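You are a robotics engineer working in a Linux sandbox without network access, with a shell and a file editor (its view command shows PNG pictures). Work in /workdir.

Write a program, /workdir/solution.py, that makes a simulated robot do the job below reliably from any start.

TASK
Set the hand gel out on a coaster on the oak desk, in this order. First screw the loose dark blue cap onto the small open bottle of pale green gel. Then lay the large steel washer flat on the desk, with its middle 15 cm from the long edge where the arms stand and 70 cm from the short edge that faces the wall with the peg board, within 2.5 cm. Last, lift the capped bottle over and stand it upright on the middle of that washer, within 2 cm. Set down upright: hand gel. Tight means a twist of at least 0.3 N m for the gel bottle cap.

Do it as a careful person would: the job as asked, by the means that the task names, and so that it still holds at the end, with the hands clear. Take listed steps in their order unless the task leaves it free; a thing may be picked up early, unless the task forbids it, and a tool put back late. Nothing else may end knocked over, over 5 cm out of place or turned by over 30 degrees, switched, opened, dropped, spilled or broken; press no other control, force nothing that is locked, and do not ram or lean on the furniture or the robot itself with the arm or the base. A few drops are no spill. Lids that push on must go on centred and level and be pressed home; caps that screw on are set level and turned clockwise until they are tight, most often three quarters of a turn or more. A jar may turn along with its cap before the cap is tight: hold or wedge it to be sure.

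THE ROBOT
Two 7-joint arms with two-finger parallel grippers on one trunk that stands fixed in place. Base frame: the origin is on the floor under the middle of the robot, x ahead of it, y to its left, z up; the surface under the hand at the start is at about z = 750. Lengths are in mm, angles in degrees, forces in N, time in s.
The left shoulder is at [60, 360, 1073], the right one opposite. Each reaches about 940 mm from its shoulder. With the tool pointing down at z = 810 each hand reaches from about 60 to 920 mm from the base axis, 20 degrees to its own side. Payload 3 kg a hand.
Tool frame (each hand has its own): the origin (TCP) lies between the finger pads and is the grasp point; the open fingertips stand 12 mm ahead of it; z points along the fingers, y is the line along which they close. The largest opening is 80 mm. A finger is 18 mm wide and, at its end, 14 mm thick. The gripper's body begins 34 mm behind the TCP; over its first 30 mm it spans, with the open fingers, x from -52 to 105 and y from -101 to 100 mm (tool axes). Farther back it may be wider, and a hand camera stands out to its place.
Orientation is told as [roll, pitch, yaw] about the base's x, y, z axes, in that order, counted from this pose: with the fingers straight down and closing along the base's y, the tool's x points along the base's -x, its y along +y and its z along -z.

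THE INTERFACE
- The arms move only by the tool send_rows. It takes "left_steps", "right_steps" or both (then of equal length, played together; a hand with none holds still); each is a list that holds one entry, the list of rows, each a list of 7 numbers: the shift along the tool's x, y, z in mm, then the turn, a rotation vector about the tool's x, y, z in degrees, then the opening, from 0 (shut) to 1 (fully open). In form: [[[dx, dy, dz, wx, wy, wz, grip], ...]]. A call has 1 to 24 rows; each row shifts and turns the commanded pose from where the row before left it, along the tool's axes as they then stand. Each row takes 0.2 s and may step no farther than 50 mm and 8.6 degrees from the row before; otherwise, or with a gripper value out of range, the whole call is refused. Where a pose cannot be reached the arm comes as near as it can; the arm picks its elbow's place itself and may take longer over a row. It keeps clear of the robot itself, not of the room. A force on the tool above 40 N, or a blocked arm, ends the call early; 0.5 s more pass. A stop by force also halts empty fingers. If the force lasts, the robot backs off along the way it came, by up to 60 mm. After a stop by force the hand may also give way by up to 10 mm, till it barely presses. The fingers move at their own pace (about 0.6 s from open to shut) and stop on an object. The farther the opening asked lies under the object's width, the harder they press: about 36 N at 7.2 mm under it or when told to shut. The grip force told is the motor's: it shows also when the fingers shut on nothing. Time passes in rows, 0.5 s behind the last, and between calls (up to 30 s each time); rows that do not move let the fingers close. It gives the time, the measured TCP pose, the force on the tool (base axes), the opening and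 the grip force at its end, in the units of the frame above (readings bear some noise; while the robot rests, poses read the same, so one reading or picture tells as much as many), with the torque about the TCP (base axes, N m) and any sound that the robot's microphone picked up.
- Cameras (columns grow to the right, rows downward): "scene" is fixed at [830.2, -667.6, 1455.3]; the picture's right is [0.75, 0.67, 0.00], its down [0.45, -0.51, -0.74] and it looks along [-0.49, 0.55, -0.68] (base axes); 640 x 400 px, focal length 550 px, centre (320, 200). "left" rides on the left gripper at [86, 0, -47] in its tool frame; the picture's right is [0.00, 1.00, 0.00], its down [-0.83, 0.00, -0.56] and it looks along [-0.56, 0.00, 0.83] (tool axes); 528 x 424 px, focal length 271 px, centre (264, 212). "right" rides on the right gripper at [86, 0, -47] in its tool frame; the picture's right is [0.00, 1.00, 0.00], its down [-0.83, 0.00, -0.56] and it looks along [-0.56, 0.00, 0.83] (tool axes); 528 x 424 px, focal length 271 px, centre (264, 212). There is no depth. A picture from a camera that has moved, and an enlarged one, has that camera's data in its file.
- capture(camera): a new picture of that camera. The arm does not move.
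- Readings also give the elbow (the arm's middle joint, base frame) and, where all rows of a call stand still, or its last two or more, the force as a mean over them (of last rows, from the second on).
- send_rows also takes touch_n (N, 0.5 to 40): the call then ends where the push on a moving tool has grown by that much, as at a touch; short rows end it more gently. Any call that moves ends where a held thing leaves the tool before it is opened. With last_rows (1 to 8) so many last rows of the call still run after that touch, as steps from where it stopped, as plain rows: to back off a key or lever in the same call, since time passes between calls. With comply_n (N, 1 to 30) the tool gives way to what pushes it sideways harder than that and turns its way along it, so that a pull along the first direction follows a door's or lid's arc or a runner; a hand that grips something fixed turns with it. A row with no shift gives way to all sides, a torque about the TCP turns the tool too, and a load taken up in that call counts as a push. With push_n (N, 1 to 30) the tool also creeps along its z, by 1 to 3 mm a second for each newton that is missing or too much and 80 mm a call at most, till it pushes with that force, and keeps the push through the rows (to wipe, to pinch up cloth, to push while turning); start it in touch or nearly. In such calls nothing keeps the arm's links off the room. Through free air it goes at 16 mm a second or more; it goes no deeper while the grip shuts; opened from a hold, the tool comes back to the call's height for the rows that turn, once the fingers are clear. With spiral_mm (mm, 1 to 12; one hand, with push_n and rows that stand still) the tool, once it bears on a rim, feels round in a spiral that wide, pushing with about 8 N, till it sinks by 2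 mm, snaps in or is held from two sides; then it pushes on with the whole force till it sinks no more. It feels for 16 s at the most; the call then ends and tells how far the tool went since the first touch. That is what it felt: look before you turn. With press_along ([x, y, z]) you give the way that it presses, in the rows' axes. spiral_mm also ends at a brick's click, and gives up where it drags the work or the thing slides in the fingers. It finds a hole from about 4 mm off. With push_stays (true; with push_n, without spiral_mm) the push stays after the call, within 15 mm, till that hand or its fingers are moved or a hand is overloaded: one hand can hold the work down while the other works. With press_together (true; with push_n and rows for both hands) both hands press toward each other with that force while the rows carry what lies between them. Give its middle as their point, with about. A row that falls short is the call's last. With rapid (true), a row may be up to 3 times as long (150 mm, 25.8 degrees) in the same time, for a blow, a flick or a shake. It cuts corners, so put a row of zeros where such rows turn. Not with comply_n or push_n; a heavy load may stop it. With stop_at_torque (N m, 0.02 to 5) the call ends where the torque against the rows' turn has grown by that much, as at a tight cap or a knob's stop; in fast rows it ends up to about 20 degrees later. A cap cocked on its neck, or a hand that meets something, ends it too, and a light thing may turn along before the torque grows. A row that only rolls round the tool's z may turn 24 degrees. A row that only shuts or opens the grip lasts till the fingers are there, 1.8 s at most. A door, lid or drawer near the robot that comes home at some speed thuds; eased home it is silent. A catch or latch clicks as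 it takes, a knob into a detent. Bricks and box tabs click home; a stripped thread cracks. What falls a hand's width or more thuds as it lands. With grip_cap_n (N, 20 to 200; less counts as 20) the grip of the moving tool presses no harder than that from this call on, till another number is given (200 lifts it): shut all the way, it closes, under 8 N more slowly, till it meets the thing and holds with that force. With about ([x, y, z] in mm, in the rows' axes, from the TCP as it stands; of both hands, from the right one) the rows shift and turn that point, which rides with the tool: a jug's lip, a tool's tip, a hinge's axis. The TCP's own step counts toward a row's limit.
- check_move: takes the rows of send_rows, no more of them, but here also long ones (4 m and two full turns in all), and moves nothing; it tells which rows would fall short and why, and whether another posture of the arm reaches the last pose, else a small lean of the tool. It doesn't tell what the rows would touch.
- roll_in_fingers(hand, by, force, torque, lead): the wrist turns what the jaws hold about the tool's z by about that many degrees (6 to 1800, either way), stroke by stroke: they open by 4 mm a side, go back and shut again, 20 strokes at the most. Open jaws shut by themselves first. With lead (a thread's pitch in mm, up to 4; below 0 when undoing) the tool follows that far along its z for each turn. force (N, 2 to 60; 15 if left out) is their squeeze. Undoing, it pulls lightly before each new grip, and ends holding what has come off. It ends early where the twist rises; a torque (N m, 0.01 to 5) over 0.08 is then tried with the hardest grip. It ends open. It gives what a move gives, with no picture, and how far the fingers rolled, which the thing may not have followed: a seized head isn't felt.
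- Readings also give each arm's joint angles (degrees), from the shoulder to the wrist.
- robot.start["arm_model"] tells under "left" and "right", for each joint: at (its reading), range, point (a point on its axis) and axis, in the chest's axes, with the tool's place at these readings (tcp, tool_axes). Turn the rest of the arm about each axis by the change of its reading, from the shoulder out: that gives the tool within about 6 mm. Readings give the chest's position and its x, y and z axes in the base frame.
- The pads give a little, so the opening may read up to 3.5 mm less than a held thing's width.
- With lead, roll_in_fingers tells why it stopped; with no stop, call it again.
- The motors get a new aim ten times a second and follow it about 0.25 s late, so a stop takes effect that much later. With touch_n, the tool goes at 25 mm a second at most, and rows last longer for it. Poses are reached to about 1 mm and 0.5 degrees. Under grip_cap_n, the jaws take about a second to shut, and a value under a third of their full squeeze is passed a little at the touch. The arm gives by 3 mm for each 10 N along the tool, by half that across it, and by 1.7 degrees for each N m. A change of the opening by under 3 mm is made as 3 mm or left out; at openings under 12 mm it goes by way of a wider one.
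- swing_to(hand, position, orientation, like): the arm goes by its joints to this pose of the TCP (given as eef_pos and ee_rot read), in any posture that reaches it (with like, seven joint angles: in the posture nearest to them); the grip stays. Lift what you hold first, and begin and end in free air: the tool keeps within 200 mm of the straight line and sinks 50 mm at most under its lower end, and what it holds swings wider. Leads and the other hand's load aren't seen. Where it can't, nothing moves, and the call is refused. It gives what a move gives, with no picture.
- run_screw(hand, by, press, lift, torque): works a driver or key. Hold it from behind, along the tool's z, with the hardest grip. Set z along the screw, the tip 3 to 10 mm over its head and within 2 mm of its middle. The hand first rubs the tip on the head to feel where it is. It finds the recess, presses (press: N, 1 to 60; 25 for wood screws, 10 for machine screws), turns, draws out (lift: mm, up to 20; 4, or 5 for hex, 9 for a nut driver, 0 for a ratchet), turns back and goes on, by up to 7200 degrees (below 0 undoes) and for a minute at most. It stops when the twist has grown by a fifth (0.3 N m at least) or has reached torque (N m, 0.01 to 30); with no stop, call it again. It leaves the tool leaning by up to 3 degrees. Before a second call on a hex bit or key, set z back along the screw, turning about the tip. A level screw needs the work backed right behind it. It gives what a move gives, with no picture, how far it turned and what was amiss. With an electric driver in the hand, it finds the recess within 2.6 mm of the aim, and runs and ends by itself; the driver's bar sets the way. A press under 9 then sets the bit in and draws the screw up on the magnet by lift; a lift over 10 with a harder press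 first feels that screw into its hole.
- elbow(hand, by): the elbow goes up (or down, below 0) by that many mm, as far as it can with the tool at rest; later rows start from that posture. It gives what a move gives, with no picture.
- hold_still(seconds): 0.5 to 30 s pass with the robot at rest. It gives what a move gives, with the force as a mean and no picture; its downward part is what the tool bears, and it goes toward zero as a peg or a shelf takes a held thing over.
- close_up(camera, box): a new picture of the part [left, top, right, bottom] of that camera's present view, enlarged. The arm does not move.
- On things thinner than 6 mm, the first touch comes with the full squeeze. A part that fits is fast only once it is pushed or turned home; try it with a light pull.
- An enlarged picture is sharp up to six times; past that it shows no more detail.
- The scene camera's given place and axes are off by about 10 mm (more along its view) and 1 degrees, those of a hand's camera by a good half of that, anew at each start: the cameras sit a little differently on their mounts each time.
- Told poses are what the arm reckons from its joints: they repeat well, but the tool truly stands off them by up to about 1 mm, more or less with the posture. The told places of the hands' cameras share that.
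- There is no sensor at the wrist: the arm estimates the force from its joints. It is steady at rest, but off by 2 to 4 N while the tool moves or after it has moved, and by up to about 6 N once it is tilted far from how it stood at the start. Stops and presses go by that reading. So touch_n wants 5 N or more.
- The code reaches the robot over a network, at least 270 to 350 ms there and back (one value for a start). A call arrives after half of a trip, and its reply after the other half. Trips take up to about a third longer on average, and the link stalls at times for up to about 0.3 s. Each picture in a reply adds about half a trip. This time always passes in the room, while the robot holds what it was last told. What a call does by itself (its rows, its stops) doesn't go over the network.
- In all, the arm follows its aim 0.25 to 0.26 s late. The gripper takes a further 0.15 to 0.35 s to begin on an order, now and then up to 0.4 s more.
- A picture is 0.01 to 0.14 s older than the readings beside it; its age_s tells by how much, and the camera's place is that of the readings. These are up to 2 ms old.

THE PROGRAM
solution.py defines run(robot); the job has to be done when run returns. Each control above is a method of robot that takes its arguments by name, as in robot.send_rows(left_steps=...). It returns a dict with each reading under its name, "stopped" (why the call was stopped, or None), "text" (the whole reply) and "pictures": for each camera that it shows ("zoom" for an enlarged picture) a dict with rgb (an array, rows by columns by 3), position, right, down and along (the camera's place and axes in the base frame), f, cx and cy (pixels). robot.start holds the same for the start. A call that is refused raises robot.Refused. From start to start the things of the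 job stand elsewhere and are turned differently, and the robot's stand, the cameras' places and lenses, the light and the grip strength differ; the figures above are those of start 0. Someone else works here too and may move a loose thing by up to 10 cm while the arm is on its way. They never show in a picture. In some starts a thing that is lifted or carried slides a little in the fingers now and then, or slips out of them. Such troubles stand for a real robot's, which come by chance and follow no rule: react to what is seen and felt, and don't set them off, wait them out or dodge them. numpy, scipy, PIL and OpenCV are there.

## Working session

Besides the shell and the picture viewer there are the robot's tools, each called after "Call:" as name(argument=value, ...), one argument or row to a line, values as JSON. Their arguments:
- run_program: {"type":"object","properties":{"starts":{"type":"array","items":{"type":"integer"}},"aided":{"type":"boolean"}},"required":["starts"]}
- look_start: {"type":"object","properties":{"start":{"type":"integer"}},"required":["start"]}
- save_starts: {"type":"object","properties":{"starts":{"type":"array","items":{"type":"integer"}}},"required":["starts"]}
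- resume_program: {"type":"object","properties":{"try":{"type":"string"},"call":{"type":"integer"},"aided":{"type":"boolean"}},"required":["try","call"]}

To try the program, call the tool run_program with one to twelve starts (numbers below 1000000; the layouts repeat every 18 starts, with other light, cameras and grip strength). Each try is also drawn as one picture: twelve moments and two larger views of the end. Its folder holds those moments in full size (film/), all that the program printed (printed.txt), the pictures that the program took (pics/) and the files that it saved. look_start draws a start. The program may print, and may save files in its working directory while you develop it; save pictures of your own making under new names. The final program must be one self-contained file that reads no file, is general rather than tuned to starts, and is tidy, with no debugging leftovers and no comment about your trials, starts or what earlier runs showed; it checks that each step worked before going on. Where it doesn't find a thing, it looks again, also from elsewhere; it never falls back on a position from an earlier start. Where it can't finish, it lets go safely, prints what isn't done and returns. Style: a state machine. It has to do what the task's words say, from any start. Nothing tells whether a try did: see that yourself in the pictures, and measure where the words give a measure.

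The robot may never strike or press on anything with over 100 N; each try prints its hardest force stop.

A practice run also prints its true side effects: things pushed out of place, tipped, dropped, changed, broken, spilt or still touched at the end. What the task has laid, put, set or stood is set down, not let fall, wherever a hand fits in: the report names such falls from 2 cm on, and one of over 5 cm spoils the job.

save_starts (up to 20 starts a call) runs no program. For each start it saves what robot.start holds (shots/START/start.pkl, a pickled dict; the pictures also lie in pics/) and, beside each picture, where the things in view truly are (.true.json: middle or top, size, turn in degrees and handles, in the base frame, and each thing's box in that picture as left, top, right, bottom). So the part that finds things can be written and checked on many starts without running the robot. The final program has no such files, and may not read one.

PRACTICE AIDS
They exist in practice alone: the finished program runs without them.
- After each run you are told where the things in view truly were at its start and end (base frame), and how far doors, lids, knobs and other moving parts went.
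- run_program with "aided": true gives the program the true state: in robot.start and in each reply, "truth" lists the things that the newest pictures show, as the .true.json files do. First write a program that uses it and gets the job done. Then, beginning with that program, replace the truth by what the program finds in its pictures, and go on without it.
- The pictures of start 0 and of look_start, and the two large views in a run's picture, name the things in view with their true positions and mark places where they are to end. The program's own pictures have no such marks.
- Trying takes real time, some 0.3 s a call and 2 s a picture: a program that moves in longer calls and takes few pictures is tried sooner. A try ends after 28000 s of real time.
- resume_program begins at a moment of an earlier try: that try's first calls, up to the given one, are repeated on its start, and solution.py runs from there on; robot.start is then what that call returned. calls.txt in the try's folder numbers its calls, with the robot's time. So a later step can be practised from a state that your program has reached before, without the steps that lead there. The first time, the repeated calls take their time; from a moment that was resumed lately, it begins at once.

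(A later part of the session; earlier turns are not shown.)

```bash
cd /workdir; ls; cat lib1.py
```

```text
__pycache__
kin.py
lib0.py
lib1.py
pics
runs
shots
solution.py
start0
tmp
import numpy as np, math
from scipy.spatial.transform import Rotation as Rot
from scipy.ndimage import gaussian_filter
R0=np.diag([-1.,1,-1])
def frame(yaw,lean=0): return Rot.from_euler('yz',[-lean,yaw],degrees=True).as_matrix()@R0
class Short(Exception): pass
class Arm:
    def __init__(s,b,h):
        s.b=b;s.h=h;s.g=min(1,s.get('grip_width')/80)
        R=s.R; y=R[:,1]; s.yaw=math.degrees(math.atan2(-y[0],y[1])); s.lean=0
        s.sync()
    def get(s,k): return s.b.last[s.h+'_'+k]
    @property
    def p(s): return np.array(s.get('eef_pos'),float)
    @property
    def R(s): return Rot.from_euler('xyz',s.get('ee_rot'),degrees=True).as_matrix()@R0
    def sync(s):
        R=s.R; y=R[:,1]; a=math.degrees(math.atan2(-y[0],y[1])); s.yaw+=(a-s.yaw+180)%360-180
        hd=np.array([math.cos(math.radians(a)),math.sin(math.radians(a)),0]); s.lean=math.degrees(math.atan2(R[:,2]@hd,-R[2,2]))
    def rows(s,p,yaw,lean,v,w):
        p0,Ra=s.p,s.R
        n=max(1,math.ceil(np.linalg.norm(p-p0)/v),math.ceil(math.hypot(yaw-s.yaw,lean-s.lean)/w))
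        out=[]
        for i in range(1,n+1):
            Rb=frame(s.yaw+(yaw-s.yaw)*i/n,s.lean+(lean-s.lean)*i/n)
            out.append([*map(float,Ra.T@(p-p0)/n),*map(float,Rot.from_matrix(Ra.T@Rb).as_rotvec(degrees=True)),float(s.g)]); Ra=Rb
        return out
    def send(s,rows,**k):
        for i in range(0,len(rows),20):
            o=s.b.note(s.b.r.send_rows(**{s.h+'_steps':[rows[i:i+20]]},**k)); s.sync()
            if o['stopped']: break
        return o
    def go(s,p=None,yaw=None,lean=None,g=None,v=45,w=7.5,fine=0,**k):
        p=s.p if p is None else np.array(p,float); yaw=s.yaw if yaw is None else yaw; lean=s.lean if lean is None else lean
        if g is not None: s.g=g/80
        o=s.send(s.rows(p,yaw,lean,v,w),**k)
        if k: return o
        if o['stopped'] or np.linalg.norm(s.p-p)>6: s.show(); raise Short(o['text'])
        for i in range(fine):
            if np.linalg.norm(s.p-p)<0.3: break
            o=s.send(s.rows(p,yaw,lean,v,w))
        return o
    def twist(s,a,step=12,**k):
        n=math.ceil(abs(a)/step); ax=s.R.T@[0,0,-1]
        if abs(s.lean)<2: ax=np.array([0,0,1.])
        y=s.yaw; rows=[[0,0,0,*map(float,ax*a/n),s.g]]*n
        o=s.b.note(s.b.r.send_rows(**{s.h+'_steps':[rows]},**k))
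        if not o['stopped']: s.yaw=y-a
        s.sync(); return o
    def grip(s,mm,**k): s.g=mm/80; return s.send([[0,0,0,0,0,0,s.g]],**k)
    def still(s,n=6,**k): return s.send([[0,0,0,0,0,0,s.g]]*n,**k)
    def show(s,tag=''): print(tag,s.h[0],s.p,round(s.yaw,1),round(s.lean,1),'F',s.get('wrist_force'),'M',s.get('moment'),'w',s.get('grip_width'),'q',np.round(s.get('joint angles')).astype(int).tolist())
    def show2(s,tag=''):
        B=s.b.truth['hand gel bottle'];C=s.b.truth['gel bottle cap']
        print(tag,s.h[0],s.p,round(s.yaw,1),'F',s.get('wrist_force'),'M',s.get('moment'),'w',s.get('grip_width'),'| B',B['centre'],B['yaw'],B['tilt'],'C',C['centre'],C['yaw'],C['tilt'],'rel',(B['yaw']-C['yaw'])%360,brief(s.b.last)[:150])
def brief(o): return ' | '.join(l for l in o['text'].split('\n') if not l.startswith(('left','right','chest','time_s')))
class Bot:
    def __init__(s,robot):
        s.r=robot; s.truth={}; s.note(robot.start); s.L=Arm(s,'left'); s.R=Arm(s,'right')
    def note(s,o):
        if 'left_eef_pos' in o: s.last=o
        for x in o.get('truth') or []: s.truth[x['name']]=x
        return o
    def cap(s,c): return s.note(s.r.capture(camera=c))['pictures'][c]
    def at(s,n): return np.array(s.truth[n]['centre'])
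    def zoom(s,c,P,half):
        p=s.cap(c); d=np.array(P)-p['position']
        u=p['cx']+p['f']*d@p['right']/(d@p['along']); v=p['cy']+p['f']*d@p['down']/(d@p['along'])
        s.r.close_up(camera=c,box=[int(max(0,u-half)),int(max(0,v-half)),int(min(p['rgb'].shape[1],u+half)),int(min(p['rgb'].shape[0],v+half))])
BO,CA,WA='hand gel bottle','gel bottle cap','large steel washer'
```

```bash
cd /workdir; cat solution.py; ls runs; ls tmp
```

```text
import sys,os,pickle
sys.path.insert(0,'/workdir')
from lib1 import *
SH={'left':np.array([60,360]),'right':np.array([60,-360])}
class B2(Bot):
    held=None; rel=None; n=0
    def note(s,o):
        old={k:s.at(k) for k in (BO,CA,WA) if k in s.truth}
        super().note(o); s.n+=1
        if 'left_eef_pos' in o and hasattr(s,'R'):
            for k in old:
                if s.held and s.held[1]==k:
                    A=s.held[0]; r=A.R.T@(s.at(k)-A.p)
                    if s.rel is not None and np.linalg.norm(r-s.rel)>2.2: print('SLID',k,'t',o['time_s'],'call',s.n,(r-s.rel).round(1),'tilt',s.truth[k]['tilt'],'z',A.p[2],'w',A.get('grip_width'),brief(o)[:150])
                    s.rel=r
                elif np.linalg.norm(s.at(k)-old[k])>6 and not(s.held and {k,s.held[1]}=={BO,CA} and s.on): print('MOVED',k,'t',o['time_s'],'call',s.n,old[k],s.at(k),s.truth[k]['yaw'],s.truth[k]['tilt'],'hands',s.L.p,s.R.p)
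        return o
    on=False
    def hold(s,A=None,k=None): s.held=A and (A,k); s.rel=None
    def shot(s,A,tag,box=None):
        p=s.cap(A.h); s.shots.append(dict(tag=tag,pic=p,hand=A.h,p=A.p,R=A.R,truth={k:dict(s.truth[k]) for k in (BO,CA,WA,'oak desk top')})); return p
def aim(A,P,yaw,lean,dist,down):
    R=frame(yaw,lean); a=np.radians(down); d=np.array([np.cos(a),0,-np.sin(a)]); d=Rot.from_euler('z',yaw,degrees=True).apply(d)
    A.go(np.array(P)-d*dist-R@[86,0,-47],yaw,lean)
def run(robot):
    b=B2(robot); b.shots=[]
    try: job(b)
    finally: pickle.dump(b.shots,open('shots.pkl','wb'))
def job(b):
    T=b.R; H=b.L
    H.go([400,420,1100],0,0)
    T.go([400,-300,1120],0,-20); b.shot(T,'survey')
    T.go([450,-50,1120],0,-20); b.shot(T,'survey')
    H.go([400,500,1100],0,-20); b.shot(H,'survey')
    H.go([400,850,1050],0,-30); b.shot(H,'corner')
    H.go([400,480,1100],0,0)
    C=b.at(CA)
    for yaw,d,dn in [(-60,200,60),(30,260,75),(120,200,60)]:
        aim(T,C,yaw,0,d,dn); b.shot(T,'cap')
    for k in range(3):
        B=b.at(BO); ya=b.truth[BO]['yaw']%180
        aim(T,[B[0],B[1],810],0,-20,190,90); b.shot(T,'top')
        T.go([B[0],B[1],890],ya,0); b.shot(T,'bottle')
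        if np.linalg.norm(b.at(BO)-B)<3: break
    T.go([B[0],B[1],812],ya,0,v=15,fine=1)
    T.grip(0,grip_cap_n=20); b.hold(T,BO)
    T.go([B[0],B[1],845],v=8)
    C=b.at(CA)[:2]; W=b.at(WA)[:2]
    S=min([np.array([x,y]) for x in (540,580,620,660) for y in range(-280,-30,30) if np.hypot(*(C-[x,y]))>125 and np.hypot(*(W-[x,y]))>80],key=lambda s:np.hypot(*(s-[600,-170])))
    T.go([*S,845],90,0,v=15,fine=1); b.shot(T,'heldbottle')
    T.go([*S,800],90,0,v=3,touch_n=5); b.hold()
    T.grip(60); S=T.p[:2]
    T.go([*S,900])
    for k in range(3):
        C=b.at(CA); d=C[:2]-S; yc=(math.degrees(math.atan2(-d[1],-d[0]))+100)%360-100; yc=min(yc,200)
        T.go([C[0],C[1],900],yc,0,g=50); b.shot(T,'cap')
        if np.linalg.norm(b.at(CA)-C)<3: break
    T.go([C[0],C[1],768],yc,0,v=20,fine=2)
    T.grip(0,grip_cap_n=200); b.hold(T,CA); b.shot(T,'heldcap')
    T.go([C[0],C[1],880])
    T.go([*S,880],180,0); b.shot(T,'heldcap')
    if np.linalg.norm(b.at(BO)[:2]-S)>3: S=b.at(BO)[:2]
    g=np.arange(-4,4.01,.1); X,Y=np.meshgrid(g,g); P=np.exp(-(X**2+Y**2)/2/0.8**2)
    for i in range(25):
        k=np.argmax(gaussian_filter(P,4)); off=np.array([X.flat[k],Y.flat[k]])
        T.go([*(S+off),860],180,0,v=10,fine=2)
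        T.go([*(S+off),843],180,0,v=1.5,touch_n=5); p=T.p
        if p[2]<850: break
        P*=1-0.9*(np.hypot(X-p[0]+S[0],Y-p[1]+S[1])<0.7)
    else: print('no entry'); return
    print('S',S,'pecks',i+1); b.on=True; r0=b.truth[BO]['yaw']-b.truth[CA]['yaw']
    T.twist(264,push_n=8); b.hold()
    T.grip(40); T.go([*S,846],180,0,fine=1); T.grip(0)
    T.twist(240,push_n=8); b.shot(T,'turned')
    a=(b.truth[BO]['yaw']-90)%180
    T.grip(40); T.go([*S,845],180,0,fine=1); T.grip(0)
    T.twist(a+1,push_n=8); T.grip(50); print('seat',360+(b.truth[BO]['yaw']-b.truth[CA]['yaw']-r0)%360)
    T.go([*S,900]); aim(T,[*S,810],0,-20,190,90); b.shot(T,'captop'); T.go([S[0],S[1]-60,900],90,0); T.go([S[0],S[1]-60,900],90,45)
    B=b.at(BO)
    H.go([B[0],B[1]+250,980],0,0);H.go([B[0],B[1]+130,900],90,-82)
    P=np.array([B[0],B[1]+3,806])
    H.go(P-frame(90,-82)[:,2]*70,90,-82,v=25); b.shot(H,'side'); H.go(P,90,-82,v=15,fine=1)
    H.grip(0)
    P=np.array([B[0],B[1],844])
    T.go(P-frame(105,45)[:,2]*60,105,45,v=25); T.go(P,105,45,v=15,fine=1); T.grip(0); T.still(); m0=H.get('moment')[2]; ms=[]
    for i in range(10):
        T.twist(4,step=1.5); ms.append(round(m0-H.get('moment')[2],2))
        if ms[-1]>0.55: break
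    T.grip(50); print('twist',ms,round(m0-H.get('moment')[2],2),'q',np.round(T.get('joint angles')),np.round(H.get('joint angles')))
    T.go(T.p-T.R[:,2]*60); H.grip(70); H.go(H.p-H.R[:,2]*70,v=25); H.go(H.p+[0,60,100]); H.go([450,400,1050],0,0)
    T.go([500,-350,1000],90,0); T.go([450,-400,1050],0,0)
    G=np.array(b.truth['oak desk top']['top'][:2])+[15,50]
    W=b.at(WA); A=H if np.hypot(*(W[:2]-SH['left']))<800 else T
    for k in range(3):
        W=b.at(WA)
        A.go([W[0]-40,W[1],900],0,0,g=80); b.shot(A,'washer'); A.go([W[0],W[1],810],0,0); b.shot(A,'washer')
        if np.linalg.norm(b.at(WA)-W)<3: break
    A.go([W[0],W[1],770],0,0,v=25,fine=1)
    A.go([W[0],W[1],755],0,0,v=1.5,touch_n=5); A.go(A.p+[0,0,1]); A.grip(0); b.hold(A,WA)
    A.go(A.p+[0,0,15],v=5); b.shot(A,'heldwasher')
    A.go([*G,778],v=25,fine=1); A.go([*G,750],0,0,v=1.5,touch_n=5); b.hold(); A.grip(80); A.go([*G,900]); b.shot(A,'washer')
    if A is T: T.go([450,-400,1050],0,0)
    for k in range(3):
        B=b.at(BO); yb=b.truth[BO]['yaw']%180-180
        H.go([B[0],B[1],930],yb,0,g=50); b.shot(H,'capped')
        if np.linalg.norm(b.at(BO)-B)<3: break
    H.go([B[0],B[1],845],yb,0,v=25,fine=2); H.grip(0); b.hold(H,BO); H.go(H.p+[0,0,15],v=5)
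    W=b.at(WA); H.go([W[0]+11,W[1],860],-90,0,v=20,fine=2); b.shot(H,'overwasher')
    H.go([W[0]+11,W[1],840],-90,0,v=1.5,touch_n=5); b.hold(); H.grip(50); H.go(H.p+[0,0,80]); b.shot(H,'end')
    print('END',b.at(BO)[:2]-b.at(WA)[:2],b.truth[BO]['tilt'],b.at(WA)[:2]-G)
002_start1
003_start15
004_start15
005_start15
006_start15
007_start15
008_start15
009_start15
010_start15
011_start15
012_start15
013_start15
014_start15
015_start0
015_start1
015_start2
015_start3
015_start4
015_start5
m.png
mont.py
scenes0.png
scenes1.png
scenes2.png
summ.py
t1.py
t2.py
```

```bash
cd /workdir; cat tmp/mont.py; cat kin.py; python3 -c "
import pickle
for i in range(6):
    S=pickle.load(open(f'runs/015_start{i}/shots.pkl','rb'))
    print(i,[s['tag'] for s in S])
print(S[0]['pic'].keys(), S[0]['truth'])
"; ls runs/015_start1 runs/015_start1/pics
```

```text
import sys
from PIL import Image,ImageDraw
def mont(files,out,cols=3,scale=1):
    ims=[Image.open(f).convert('RGB') if isinstance(f,str) else Image.fromarray(f) for f in files]
    ims=[i.resize((int(i.width*scale),int(i.height*scale)),Image.LANCZOS) for i in ims]
    w=max(i.width for i in ims);h=max(i.height for i in ims)
    rows=(len(ims)+cols-1)//cols
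    im=Image.new('RGB',(w*cols,h*rows))
    for k,i in enumerate(ims):
        ImageDraw.Draw(i).text((3,3),files[k].split('/')[-1] if isinstance(files[k],str) else str(k),fill='red')
        im.paste(i,((k%cols)*w,(k//cols)*h))
    im.save(out)
if __name__=='__main__': mont(sys.argv[4:],sys.argv[1],int(sys.argv[2]),float(sys.argv[3]))
import numpy as np,pickle
from lib0 import *
from scipy.optimize import least_squares
S=pickle.load(open('/workdir/shots/0/start.pkl','rb'))
def rodr(a,t):
    K=np.array([[0,-a[2],a[1]],[a[2],0,-a[0]],[-a[1],a[0],0]]); return np.eye(3)+np.sin(t)*K+(1-np.cos(t))*K@K
class Arm:
    def __init__(s,h,start=S):
        m=start['arm_model'][h]; c=np.array(start['chest position'])
        s.at=np.array(m['at']); s.ax=np.array(m['axis']); s.ax/=np.linalg.norm(s.ax,axis=1)[:,None]; s.pt=np.array(m['point'])+c; s.rng=np.array(m['range']); s.tcp=np.array(m['tcp'])+c; s.R=np.array(m['tool_axes']).T
    def fk(s,q):
        R=np.eye(3);t=np.zeros(3);P=[];A=[]
        for i in range(7):
            P.append(R@s.pt[i]+t);A.append(R@s.ax[i])
            Ri=rodr(s.ax[i],np.radians(q[i]-s.at[i])); t=R@(s.pt[i]-Ri@s.pt[i])+t; R=R@Ri
        return R@s.tcp+t,R@s.R,np.array(P),np.array(A)
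    def ik(s,p,R,q0,margin=5,it=150):
        q=np.array(q0,float); lo=s.rng[:,0]+margin; hi=s.rng[:,1]-margin; mid=(lo+hi)/2; half=(hi-lo)/2
        for k in range(it):
            t,Rt,P,A=s.fk(q); e=np.r_[(p-t)/300,Rot.from_matrix(R@Rt.T).as_rotvec()]
            J=np.vstack([np.cross(A,t-P).T/300,A.T])
            Ji=J.T@np.linalg.inv(J@J.T+1e-3*np.eye(6))
            g=-((q-mid)/half)**5*0.15*(k<it-20)
            dq=Ji@e+(np.eye(7)-Ji@J)@g
            dq*=min(1,0.25/np.abs(dq).max())
            q=np.clip(q+np.degrees(dq),lo,hi)
        t,Rt,P,A=s.fk(q)
        return q,np.linalg.norm(p-t)+5*np.degrees(Rot.from_matrix(R@Rt.T).magnitude())
    def margin(s,q): return np.minimum(q-s.rng[:,0],s.rng[:,1]-q).min()
def side(yaw,down=0):
    "tool z toward heading yaw, `down` degrees below level, camera above"
    a=np.radians(down); z=np.array([np.cos(a),0,-np.sin(a)]); x=np.array([np.sin(a),0,np.cos(a)]); return Rz(yaw)@np.c_[x,np.cross(z,x),z]
0 ['survey', 'survey', 'survey', 'corner', 'cap', 'cap', 'cap', 'top', 'bottle', 'heldbottle', 'cap', 'heldcap', 'heldcap']
1 ['survey', 'survey', 'survey', 'corner', 'cap', 'cap', 'cap', 'top', 'bottle', 'heldbottle', 'cap', 'heldcap', 'heldcap', 'turned', 'captop', 'side', 'washer', 'washer', 'heldwasher', 'washer', 'capped', 'overwasher', 'end']
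2 ['survey', 'survey', 'survey', 'corner', 'cap', 'cap', 'cap', 'top', 'bottle', 'heldbottle', 'cap', 'heldcap', 'heldcap', 'turned', 'captop', 'side', 'washer', 'washer', 'heldwasher', 'washer']
3 ['survey', 'survey', 'survey', 'corner', 'cap', 'cap', 'cap', 'top', 'bottle', 'heldbottle', 'cap', 'heldcap', 'heldcap', 'turned']
4 ['survey', 'survey', 'survey', 'corner', 'cap', 'cap', 'cap', 'top', 'bottle', 'heldbottle', 'cap', 'heldcap', 'heldcap']
5 ['survey', 'survey', 'survey', 'corner', 'cap', 'cap', 'cap', 'top', 'bottle', 'heldbottle', 'cap', 'heldcap', 'heldcap']
dict_keys(['position', 'right', 'down', 'along', 'f', 'cx', 'cy', 'age_s', 'rgb']) {'hand gel bottle': {'name': 'hand gel bottle', 'centre': [415.0, -399.0, 794.0], 'size': [38.0, 25.0, 89.0], 'yaw': -35.0, 'tilt': 0, 'foot_top_z': [750.0, 839.0]}, 'gel bottle cap': {'name': 'gel bottle cap', 'centre': [550.0, -100.0, 760.0], 'size': [23.0, 23.0, 20.0], 'yaw': -90.0, 'tilt': 0, 'foot_top_z': [750.0, 769.0]}, 'large steel washer': {'name': 'large steel washer', 'centre': [656.0, 194.0, 752.0], 'size': [67.0, 67.0, 4.0], 'yaw': 105.0, 'tilt': 0, 'foot_top_z': [750.0, 754.0]}, 'oak desk top': {'name': 'oak desk top', 'top': [525.0, 200.0, 750.0], 'size': [1400.0, 230.0], 'yaw': -90.0}}
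runs/015_start1:
calls.txt
film
film.png
pics
printed.txt
shots.pkl
solution.py

runs/015_start1/pics:
000_left.json
000_left.png
000_right.json
000_right.png
000_scene.json
000_scene.png
003_right.json
003_right.png
006_right.json
006_right.png
008_left.json
008_left.png
011_left.json
011_left.png
015_right.json
015_right.png
017_right.json
017_right.png
020_right.json
020_right.png
022_right.json
022_right.png
025_right.json
025_right.png
034_right.json
034_right.png
041_right.json
041_right.png
047_right.json
047_right.png
052_right.json
052_right.png
088_right.json
088_right.png
101_right.json
101_right.png
109_left.json
109_left.png
141_left.json
141_left.png
144_left.json
144_left.png
151_left.json
151_left.png
158_left.json
158_left.png
160_left.json
160_left.png
170_left.json
170_left.png
175_left.json
175_left.png
```

```bash
cd /workdir; python3 - <<'E'
import pickle,numpy as np,cv2
S=pickle.load(open('runs/015_start1/shots.pkl','rb'))
ims=[]
for s in S:
    im=s['pic']['rgb'][:,:,::-1].copy(); cv2.putText(im,s['tag'],(5,20),0,0.7,(0,0,255),2); ims.append(im)
while len(ims)%12: ims.append(ims[0]*0)
for k in range(len(ims)//12):
    cv2.imwrite(f'tmp/s1_{k}.png',np.vstack([np.hstack(ims[k*12+r*4:k*12+r*4+4]) for r in range(3)]))
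print(len(ims))
E
```

```text
24
```

View /workdir/tmp/s1_0.png

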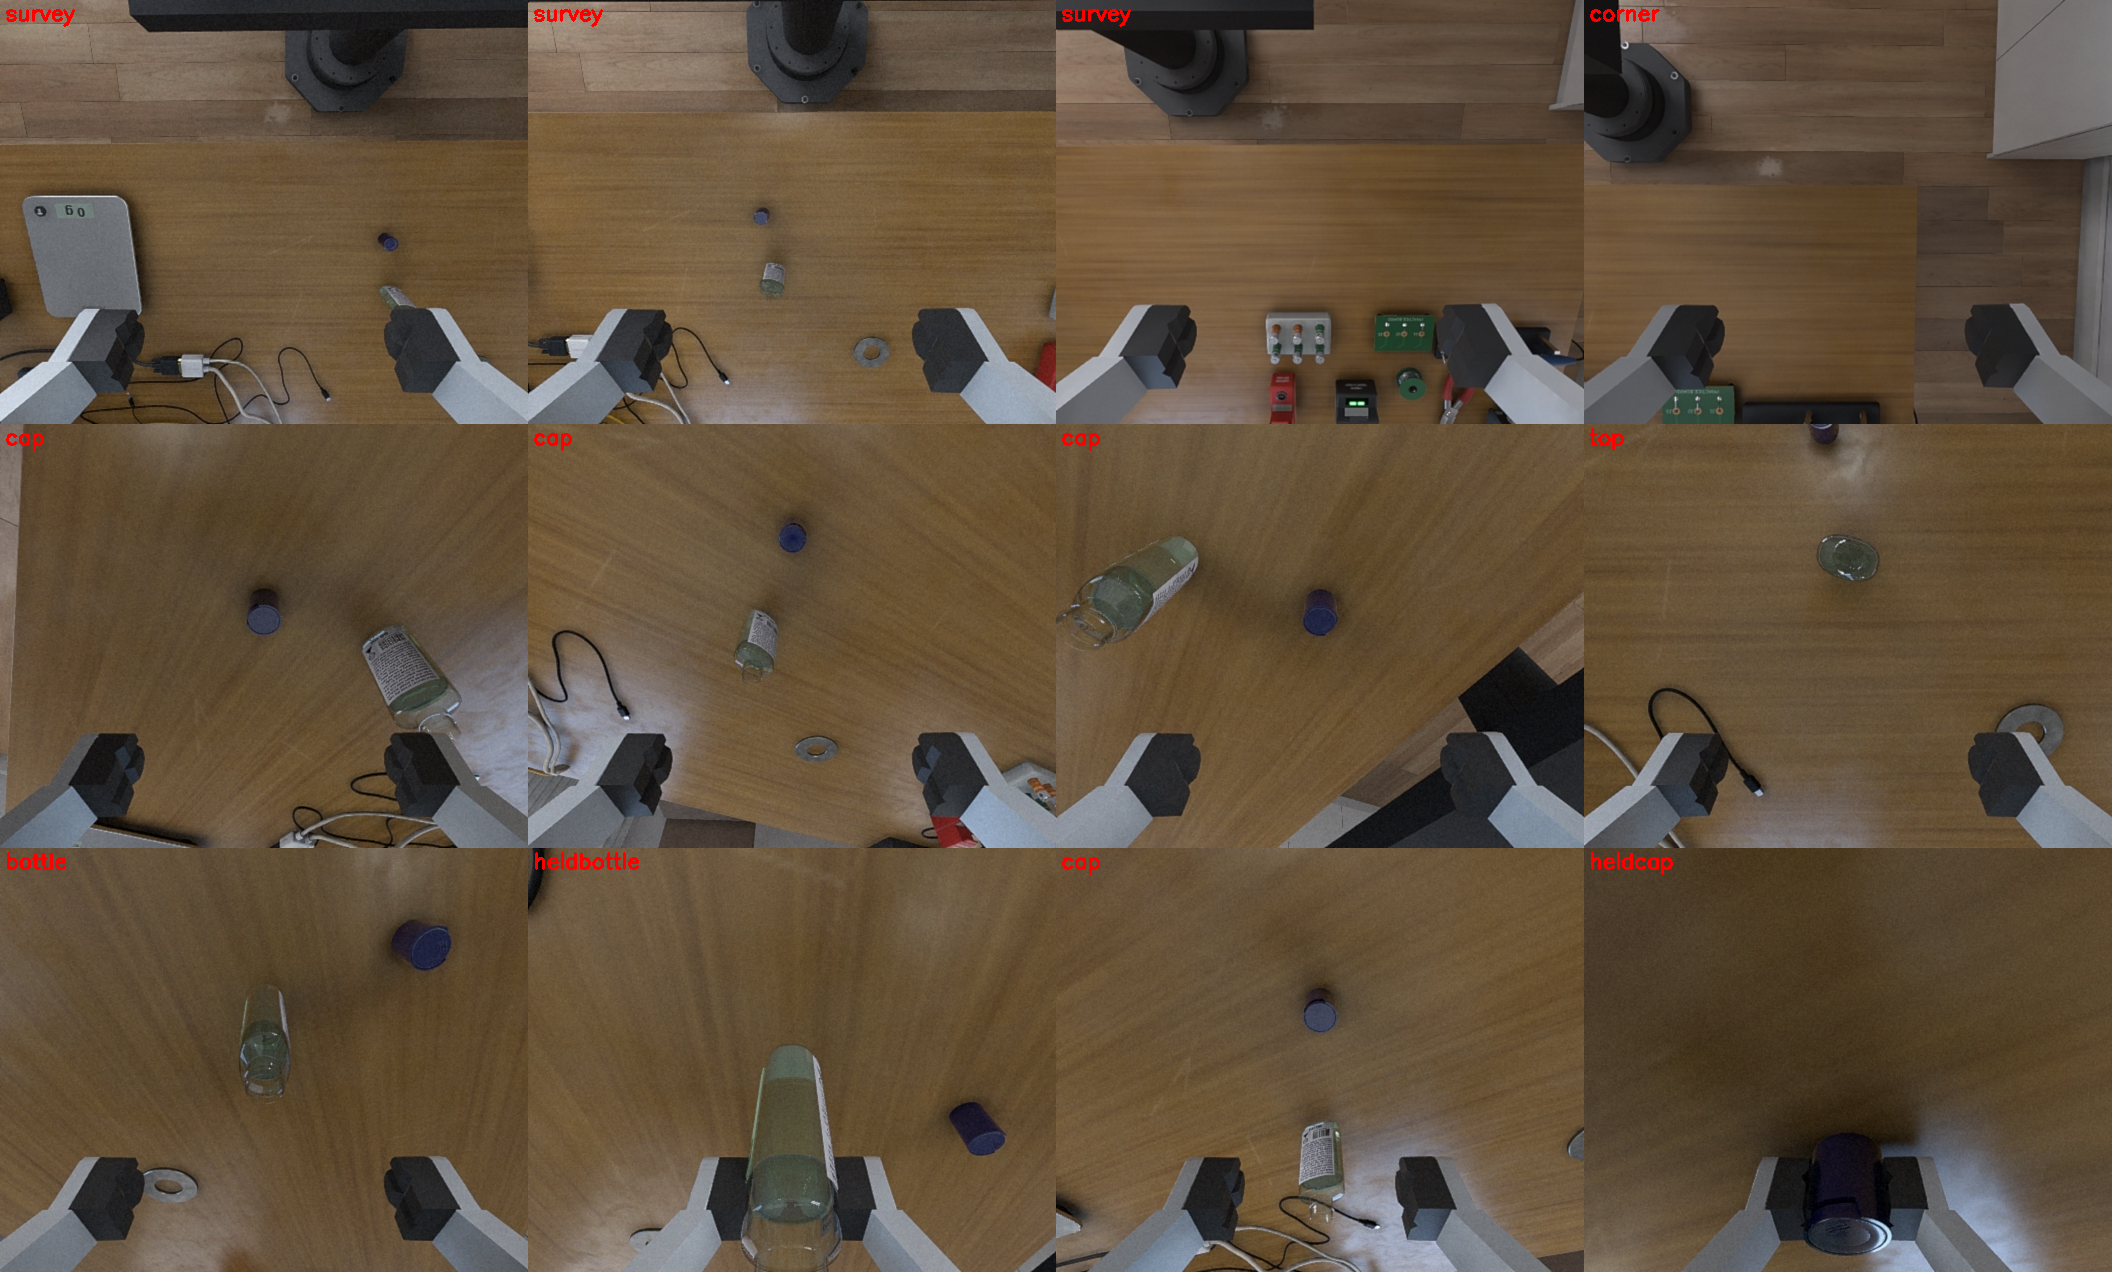

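View /workdir/tmp/s1_1.png

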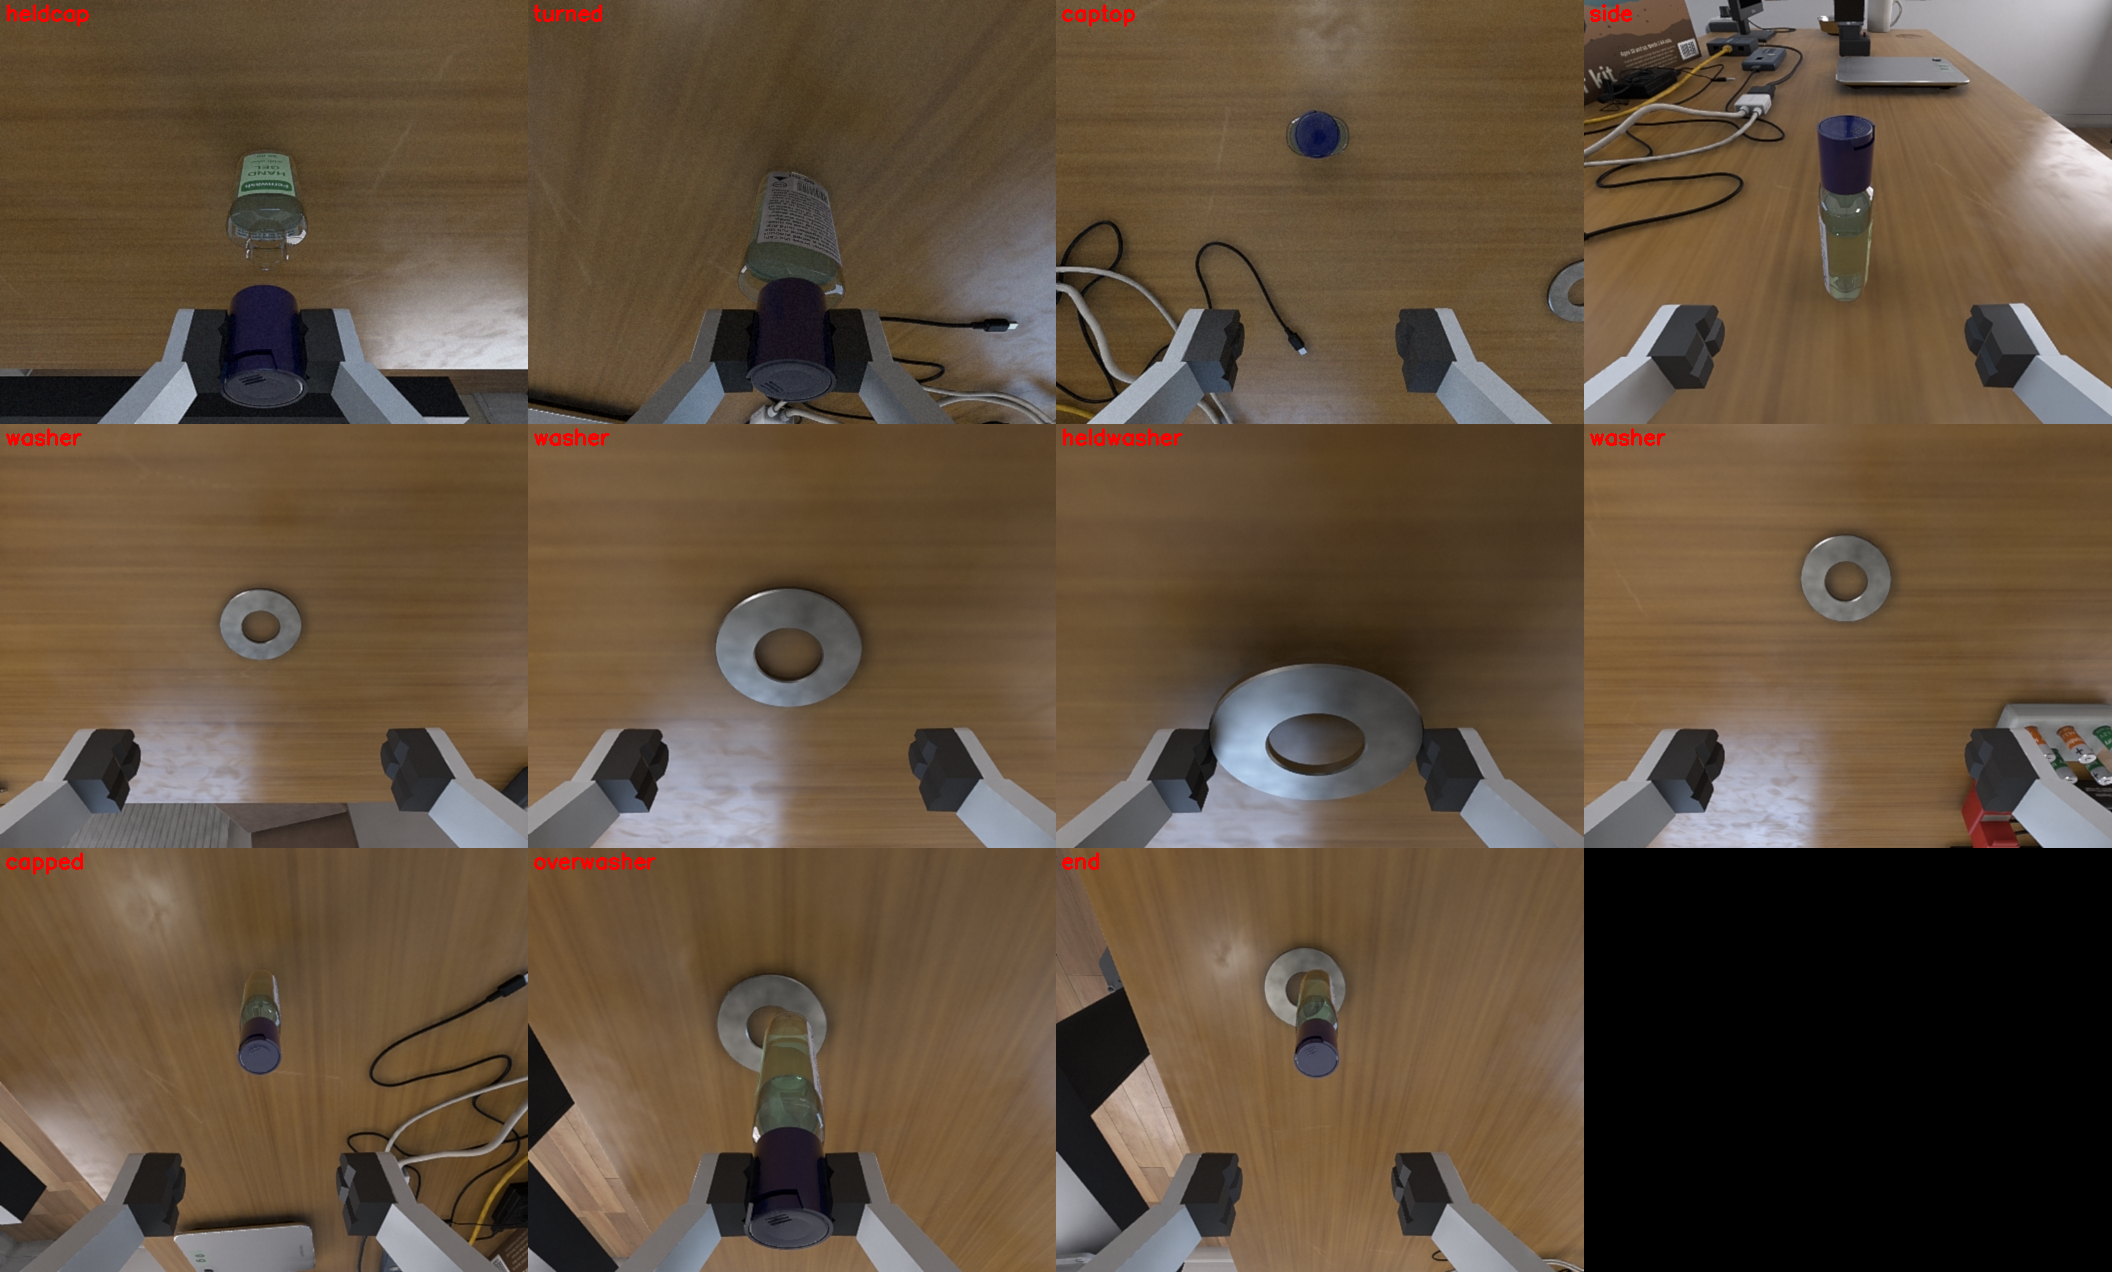

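```bash
cd /workdir; python3 - <<'E'
import json,glob,pickle,numpy as np
for i in range(18):
    T={}
    for f in glob.glob(f'shots/{i}/**/*.true.json',recursive=True):
        d=json.load(open(f))
        d=d if isinstance(d,list) else d.get('things',d)
        for x in d: T[x['name']]=x
    s=pickle.load(open(f'shots/{i}/start.pkl','rb'))
    print(i,[(T[k]['size'],T[k]['foot_top_z'],T[k]['centre'][:2],T[k]['yaw']) for k in ('hand gel bottle','gel bottle cap','large steel washer') if k in T],[round(p['f']) for p in s['pictures'].values()])
print(sorted(T))
for i in range(6):
    S=pickle.load(open(f'runs/015_start{i}/shots.pkl','rb'))
    print(i,[(s['tag'],s['truth']['gel bottle cap']['foot_top_z'],s['p'][2]) for s in S if s['tag'] in('heldcap','turned','captop')])
E
```

```text
0 [([38.0, 25.0, 89.0], [750.0, 839.0], [408.0, -473.0], 112.0), ([23.0, 23.0, 20.0], [750.0, 769.0], [500.0, -150.0], -90.0), ([67.0, 67.0, 4.0], [750.0, 754.0], [673.0, -66.0], -126.0)] [550, 271, 271]
1 [([38.0, 25.0, 89.0], [750.0, 839.0], [599.0, -82.0], 74.0), ([23.0, 23.0, 20.0], [750.0, 769.0], [500.0, -100.0], -90.0), ([67.0, 67.0, 4.0], [750.0, 754.0], [768.0, 98.0], -93.0)] [467, 271, 271]
2 [([38.0, 25.0, 89.0], [750.0, 839.0], [482.0, -195.0], -33.0), ([23.0, 23.0, 20.0], [750.0, 769.0], [550.0, -100.0], -90.0), ([67.0, 67.0, 4.0], [750.0, 754.0], [848.0, 260.0], -133.0)] [382, 271, 271]
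3 [([38.0, 25.0, 89.0], [750.0, 839.0], [477.0, -391.0], 138.0), ([23.0, 23.0, 20.0], [750.0, 769.0], [600.0, -200.0], -90.0), ([67.0, 67.0, 4.0], [750.0, 754.0], [772.0, 248.0], -106.0)] [472, 271, 271]
4 [([38.0, 25.0, 89.0], [750.0, 839.0], [428.0, -106.0], 40.0), ([23.0, 23.0, 20.0], [750.0, 769.0], [500.0, -100.0], -90.0), ([67.0, 67.0, 4.0], [750.0, 754.0], [574.0, 83.0], 166.0)] [550, 271, 271]
5 [([38.0, 25.0, 89.0], [750.0, 839.0], [415.0, -399.0], -35.0), ([23.0, 23.0, 20.0], [750.0, 769.0], [550.0, -100.0], -90.0), ([67.0, 67.0, 4.0], [750.0, 754.0], [656.0, 194.0], 105.0)] [478, 271, 271]
6 [([38.0, 25.0, 89.0], [750.0, 839.0], [456.0, -223.0], 131.0), ([23.0, 23.0, 20.0], [750.0, 769.0], [500.0, -100.0], -90.0), ([67.0, 67.0, 4.0], [750.0, 754.0], [707.0, 46.0], -25.0)] [548, 271, 271]
7 [([38.0, 25.0, 89.0], [750.0, 839.0], [407.0, 12.0], 90.0), ([23.0, 23.0, 20.0], [750.0, 769.0], [550.0, -50.0], -90.0), ([67.0, 67.0, 4.0], [750.0, 754.0], [705.0, 21.0], -124.0)] [550, 271, 271]
8 [([38.0, 25.0, 89.0], [750.0, 839.0], [473.0, -281.0], 159.0), ([23.0, 23.0, 20.0], [750.0, 769.0], [550.0, -150.0], -90.0), ([67.0, 67.0, 4.0], [750.0, 754.0], [725.0, 252.0], -157.0)] [550, 271, 271]
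9 [([38.0, 25.0, 89.0], [750.0, 839.0], [480.0, -286.0], 9.0), ([23.0, 23.0, 20.0], [750.0, 769.0], [550.0, -100.0], -90.0), ([67.0, 67.0, 4.0], [750.0, 754.0], [782.0, -85.0], 18.0)] [550, 271, 271]
10 [([38.0, 25.0, 89.0], [750.0, 839.0], [447.0, -278.0], -109.0), ([23.0, 23.0, 20.0], [750.0, 769.0], [500.0, -100.0], -90.0), ([67.0, 67.0, 4.0], [750.0, 754.0], [788.0, -35.0], 156.0)] [550, 271, 271]
11 [([38.0, 25.0, 89.0], [750.0, 839.0], [418.0, -74.0], 129.0), ([23.0, 23.0, 20.0], [750.0, 769.0], [500.0, -50.0], -90.0), ([67.0, 67.0, 4.0], [750.0, 754.0], [681.0, 10.0], -129.0)] [550, 271, 271]
12 [([38.0, 25.0, 89.0], [750.0, 839.0], [408.0, -395.0], -102.0), ([23.0, 23.0, 20.0], [750.0, 769.0], [550.0, -100.0], -90.0), ([67.0, 67.0, 4.0], [750.0, 754.0], [635.0, 33.0], 52.0)] [421, 271, 271]
13 [([38.0, 25.0, 89.0], [750.0, 839.0], [400.0, -402.0], 102.0), ([23.0, 23.0, 20.0], [750.0, 769.0], [500.0, -100.0], -90.0), ([67.0, 67.0, 4.0], [750.0, 754.0], [790.0, 215.0], -177.0)] [362, 271, 271]
14 [([38.0, 25.0, 89.0], [750.0, 839.0], [430.0, -98.0], 33.0), ([23.0, 23.0, 20.0], [750.0, 769.0], [500.0, -100.0], -90.0), ([67.0, 67.0, 4.0], [750.0, 754.0], [706.0, 119.0], -23.0)] [405, 271, 271]
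15 [([38.0, 25.0, 89.0], [750.0, 839.0], [563.0, -287.0], 86.0), ([23.0, 23.0, 20.0], [750.0, 769.0], [500.0, -150.0], -90.0), ([67.0, 67.0, 4.0], [750.0, 754.0], [820.0, -133.0], 146.0)] [450, 271, 271]
16 [([38.0, 25.0, 89.0], [750.0, 839.0], [481.0, -36.0], 151.0), ([23.0, 23.0, 20.0], [750.0, 769.0], [450.0, -100.0], -90.0), ([67.0, 67.0, 4.0], [750.0, 754.0], [617.0, 87.0], 4.0)] [550, 271, 271]
17 [([38.0, 25.0, 89.0], [750.0, 839.0], [488.0, -429.0], 131.0), ([23.0, 23.0, 20.0], [750.0, 769.0], [500.0, -150.0], -90.0), ([67.0, 67.0, 4.0], [750.0, 754.0], [609.0, 86.0], 2.0)] [408, 271, 271]
['adapter lead', 'audio lead', 'back thumb screw', 'blue press top', 'front thumb screw', 'gel bottle cap', 'hand gel bottle', 'large steel washer', 'monitor lead plug', 'oak desk top', 'power lead', 'small usb plug', 'usb lead', 'video adapter']
0 [('heldcap', [750.0, 770.0], np.float64(767.8)), ('heldcap', [859.0, 879.0], np.float64(880.2))]
1 [('heldcap', [750.0, 770.0], np.float64(767.4)), ('heldcap', [863.0, 883.0], np.float64(880.8)), ('turned', [826.0, 846.0], np.float64(844.2)), ('captop', [826.0, 846.0], np.float64(925.7))]
2 [('heldcap', [750.0, 770.0], np.float64(768.7)), ('heldcap', [861.0, 881.0], np.float64(879.7)), ('turned', [826.0, 846.0], np.float64(845.2)), ('captop', [826.0, 846.0], np.float64(926.6))]
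3 [('heldcap', [750.0, 770.0], np.float64(768.1)), ('heldcap', [859.0, 879.0], np.float64(879.2)), ('turned', [826.0, 846.0], np.float64(843.9))]
4 [('heldcap', [750.0, 770.0], np.float64(768.0)), ('heldcap', [859.0, 878.0], np.float64(879.7))]
5 [('heldcap', [750.0, 770.0], np.float64(767.5)), ('heldcap', [861.0, 880.0], np.float64(880.5))]
```

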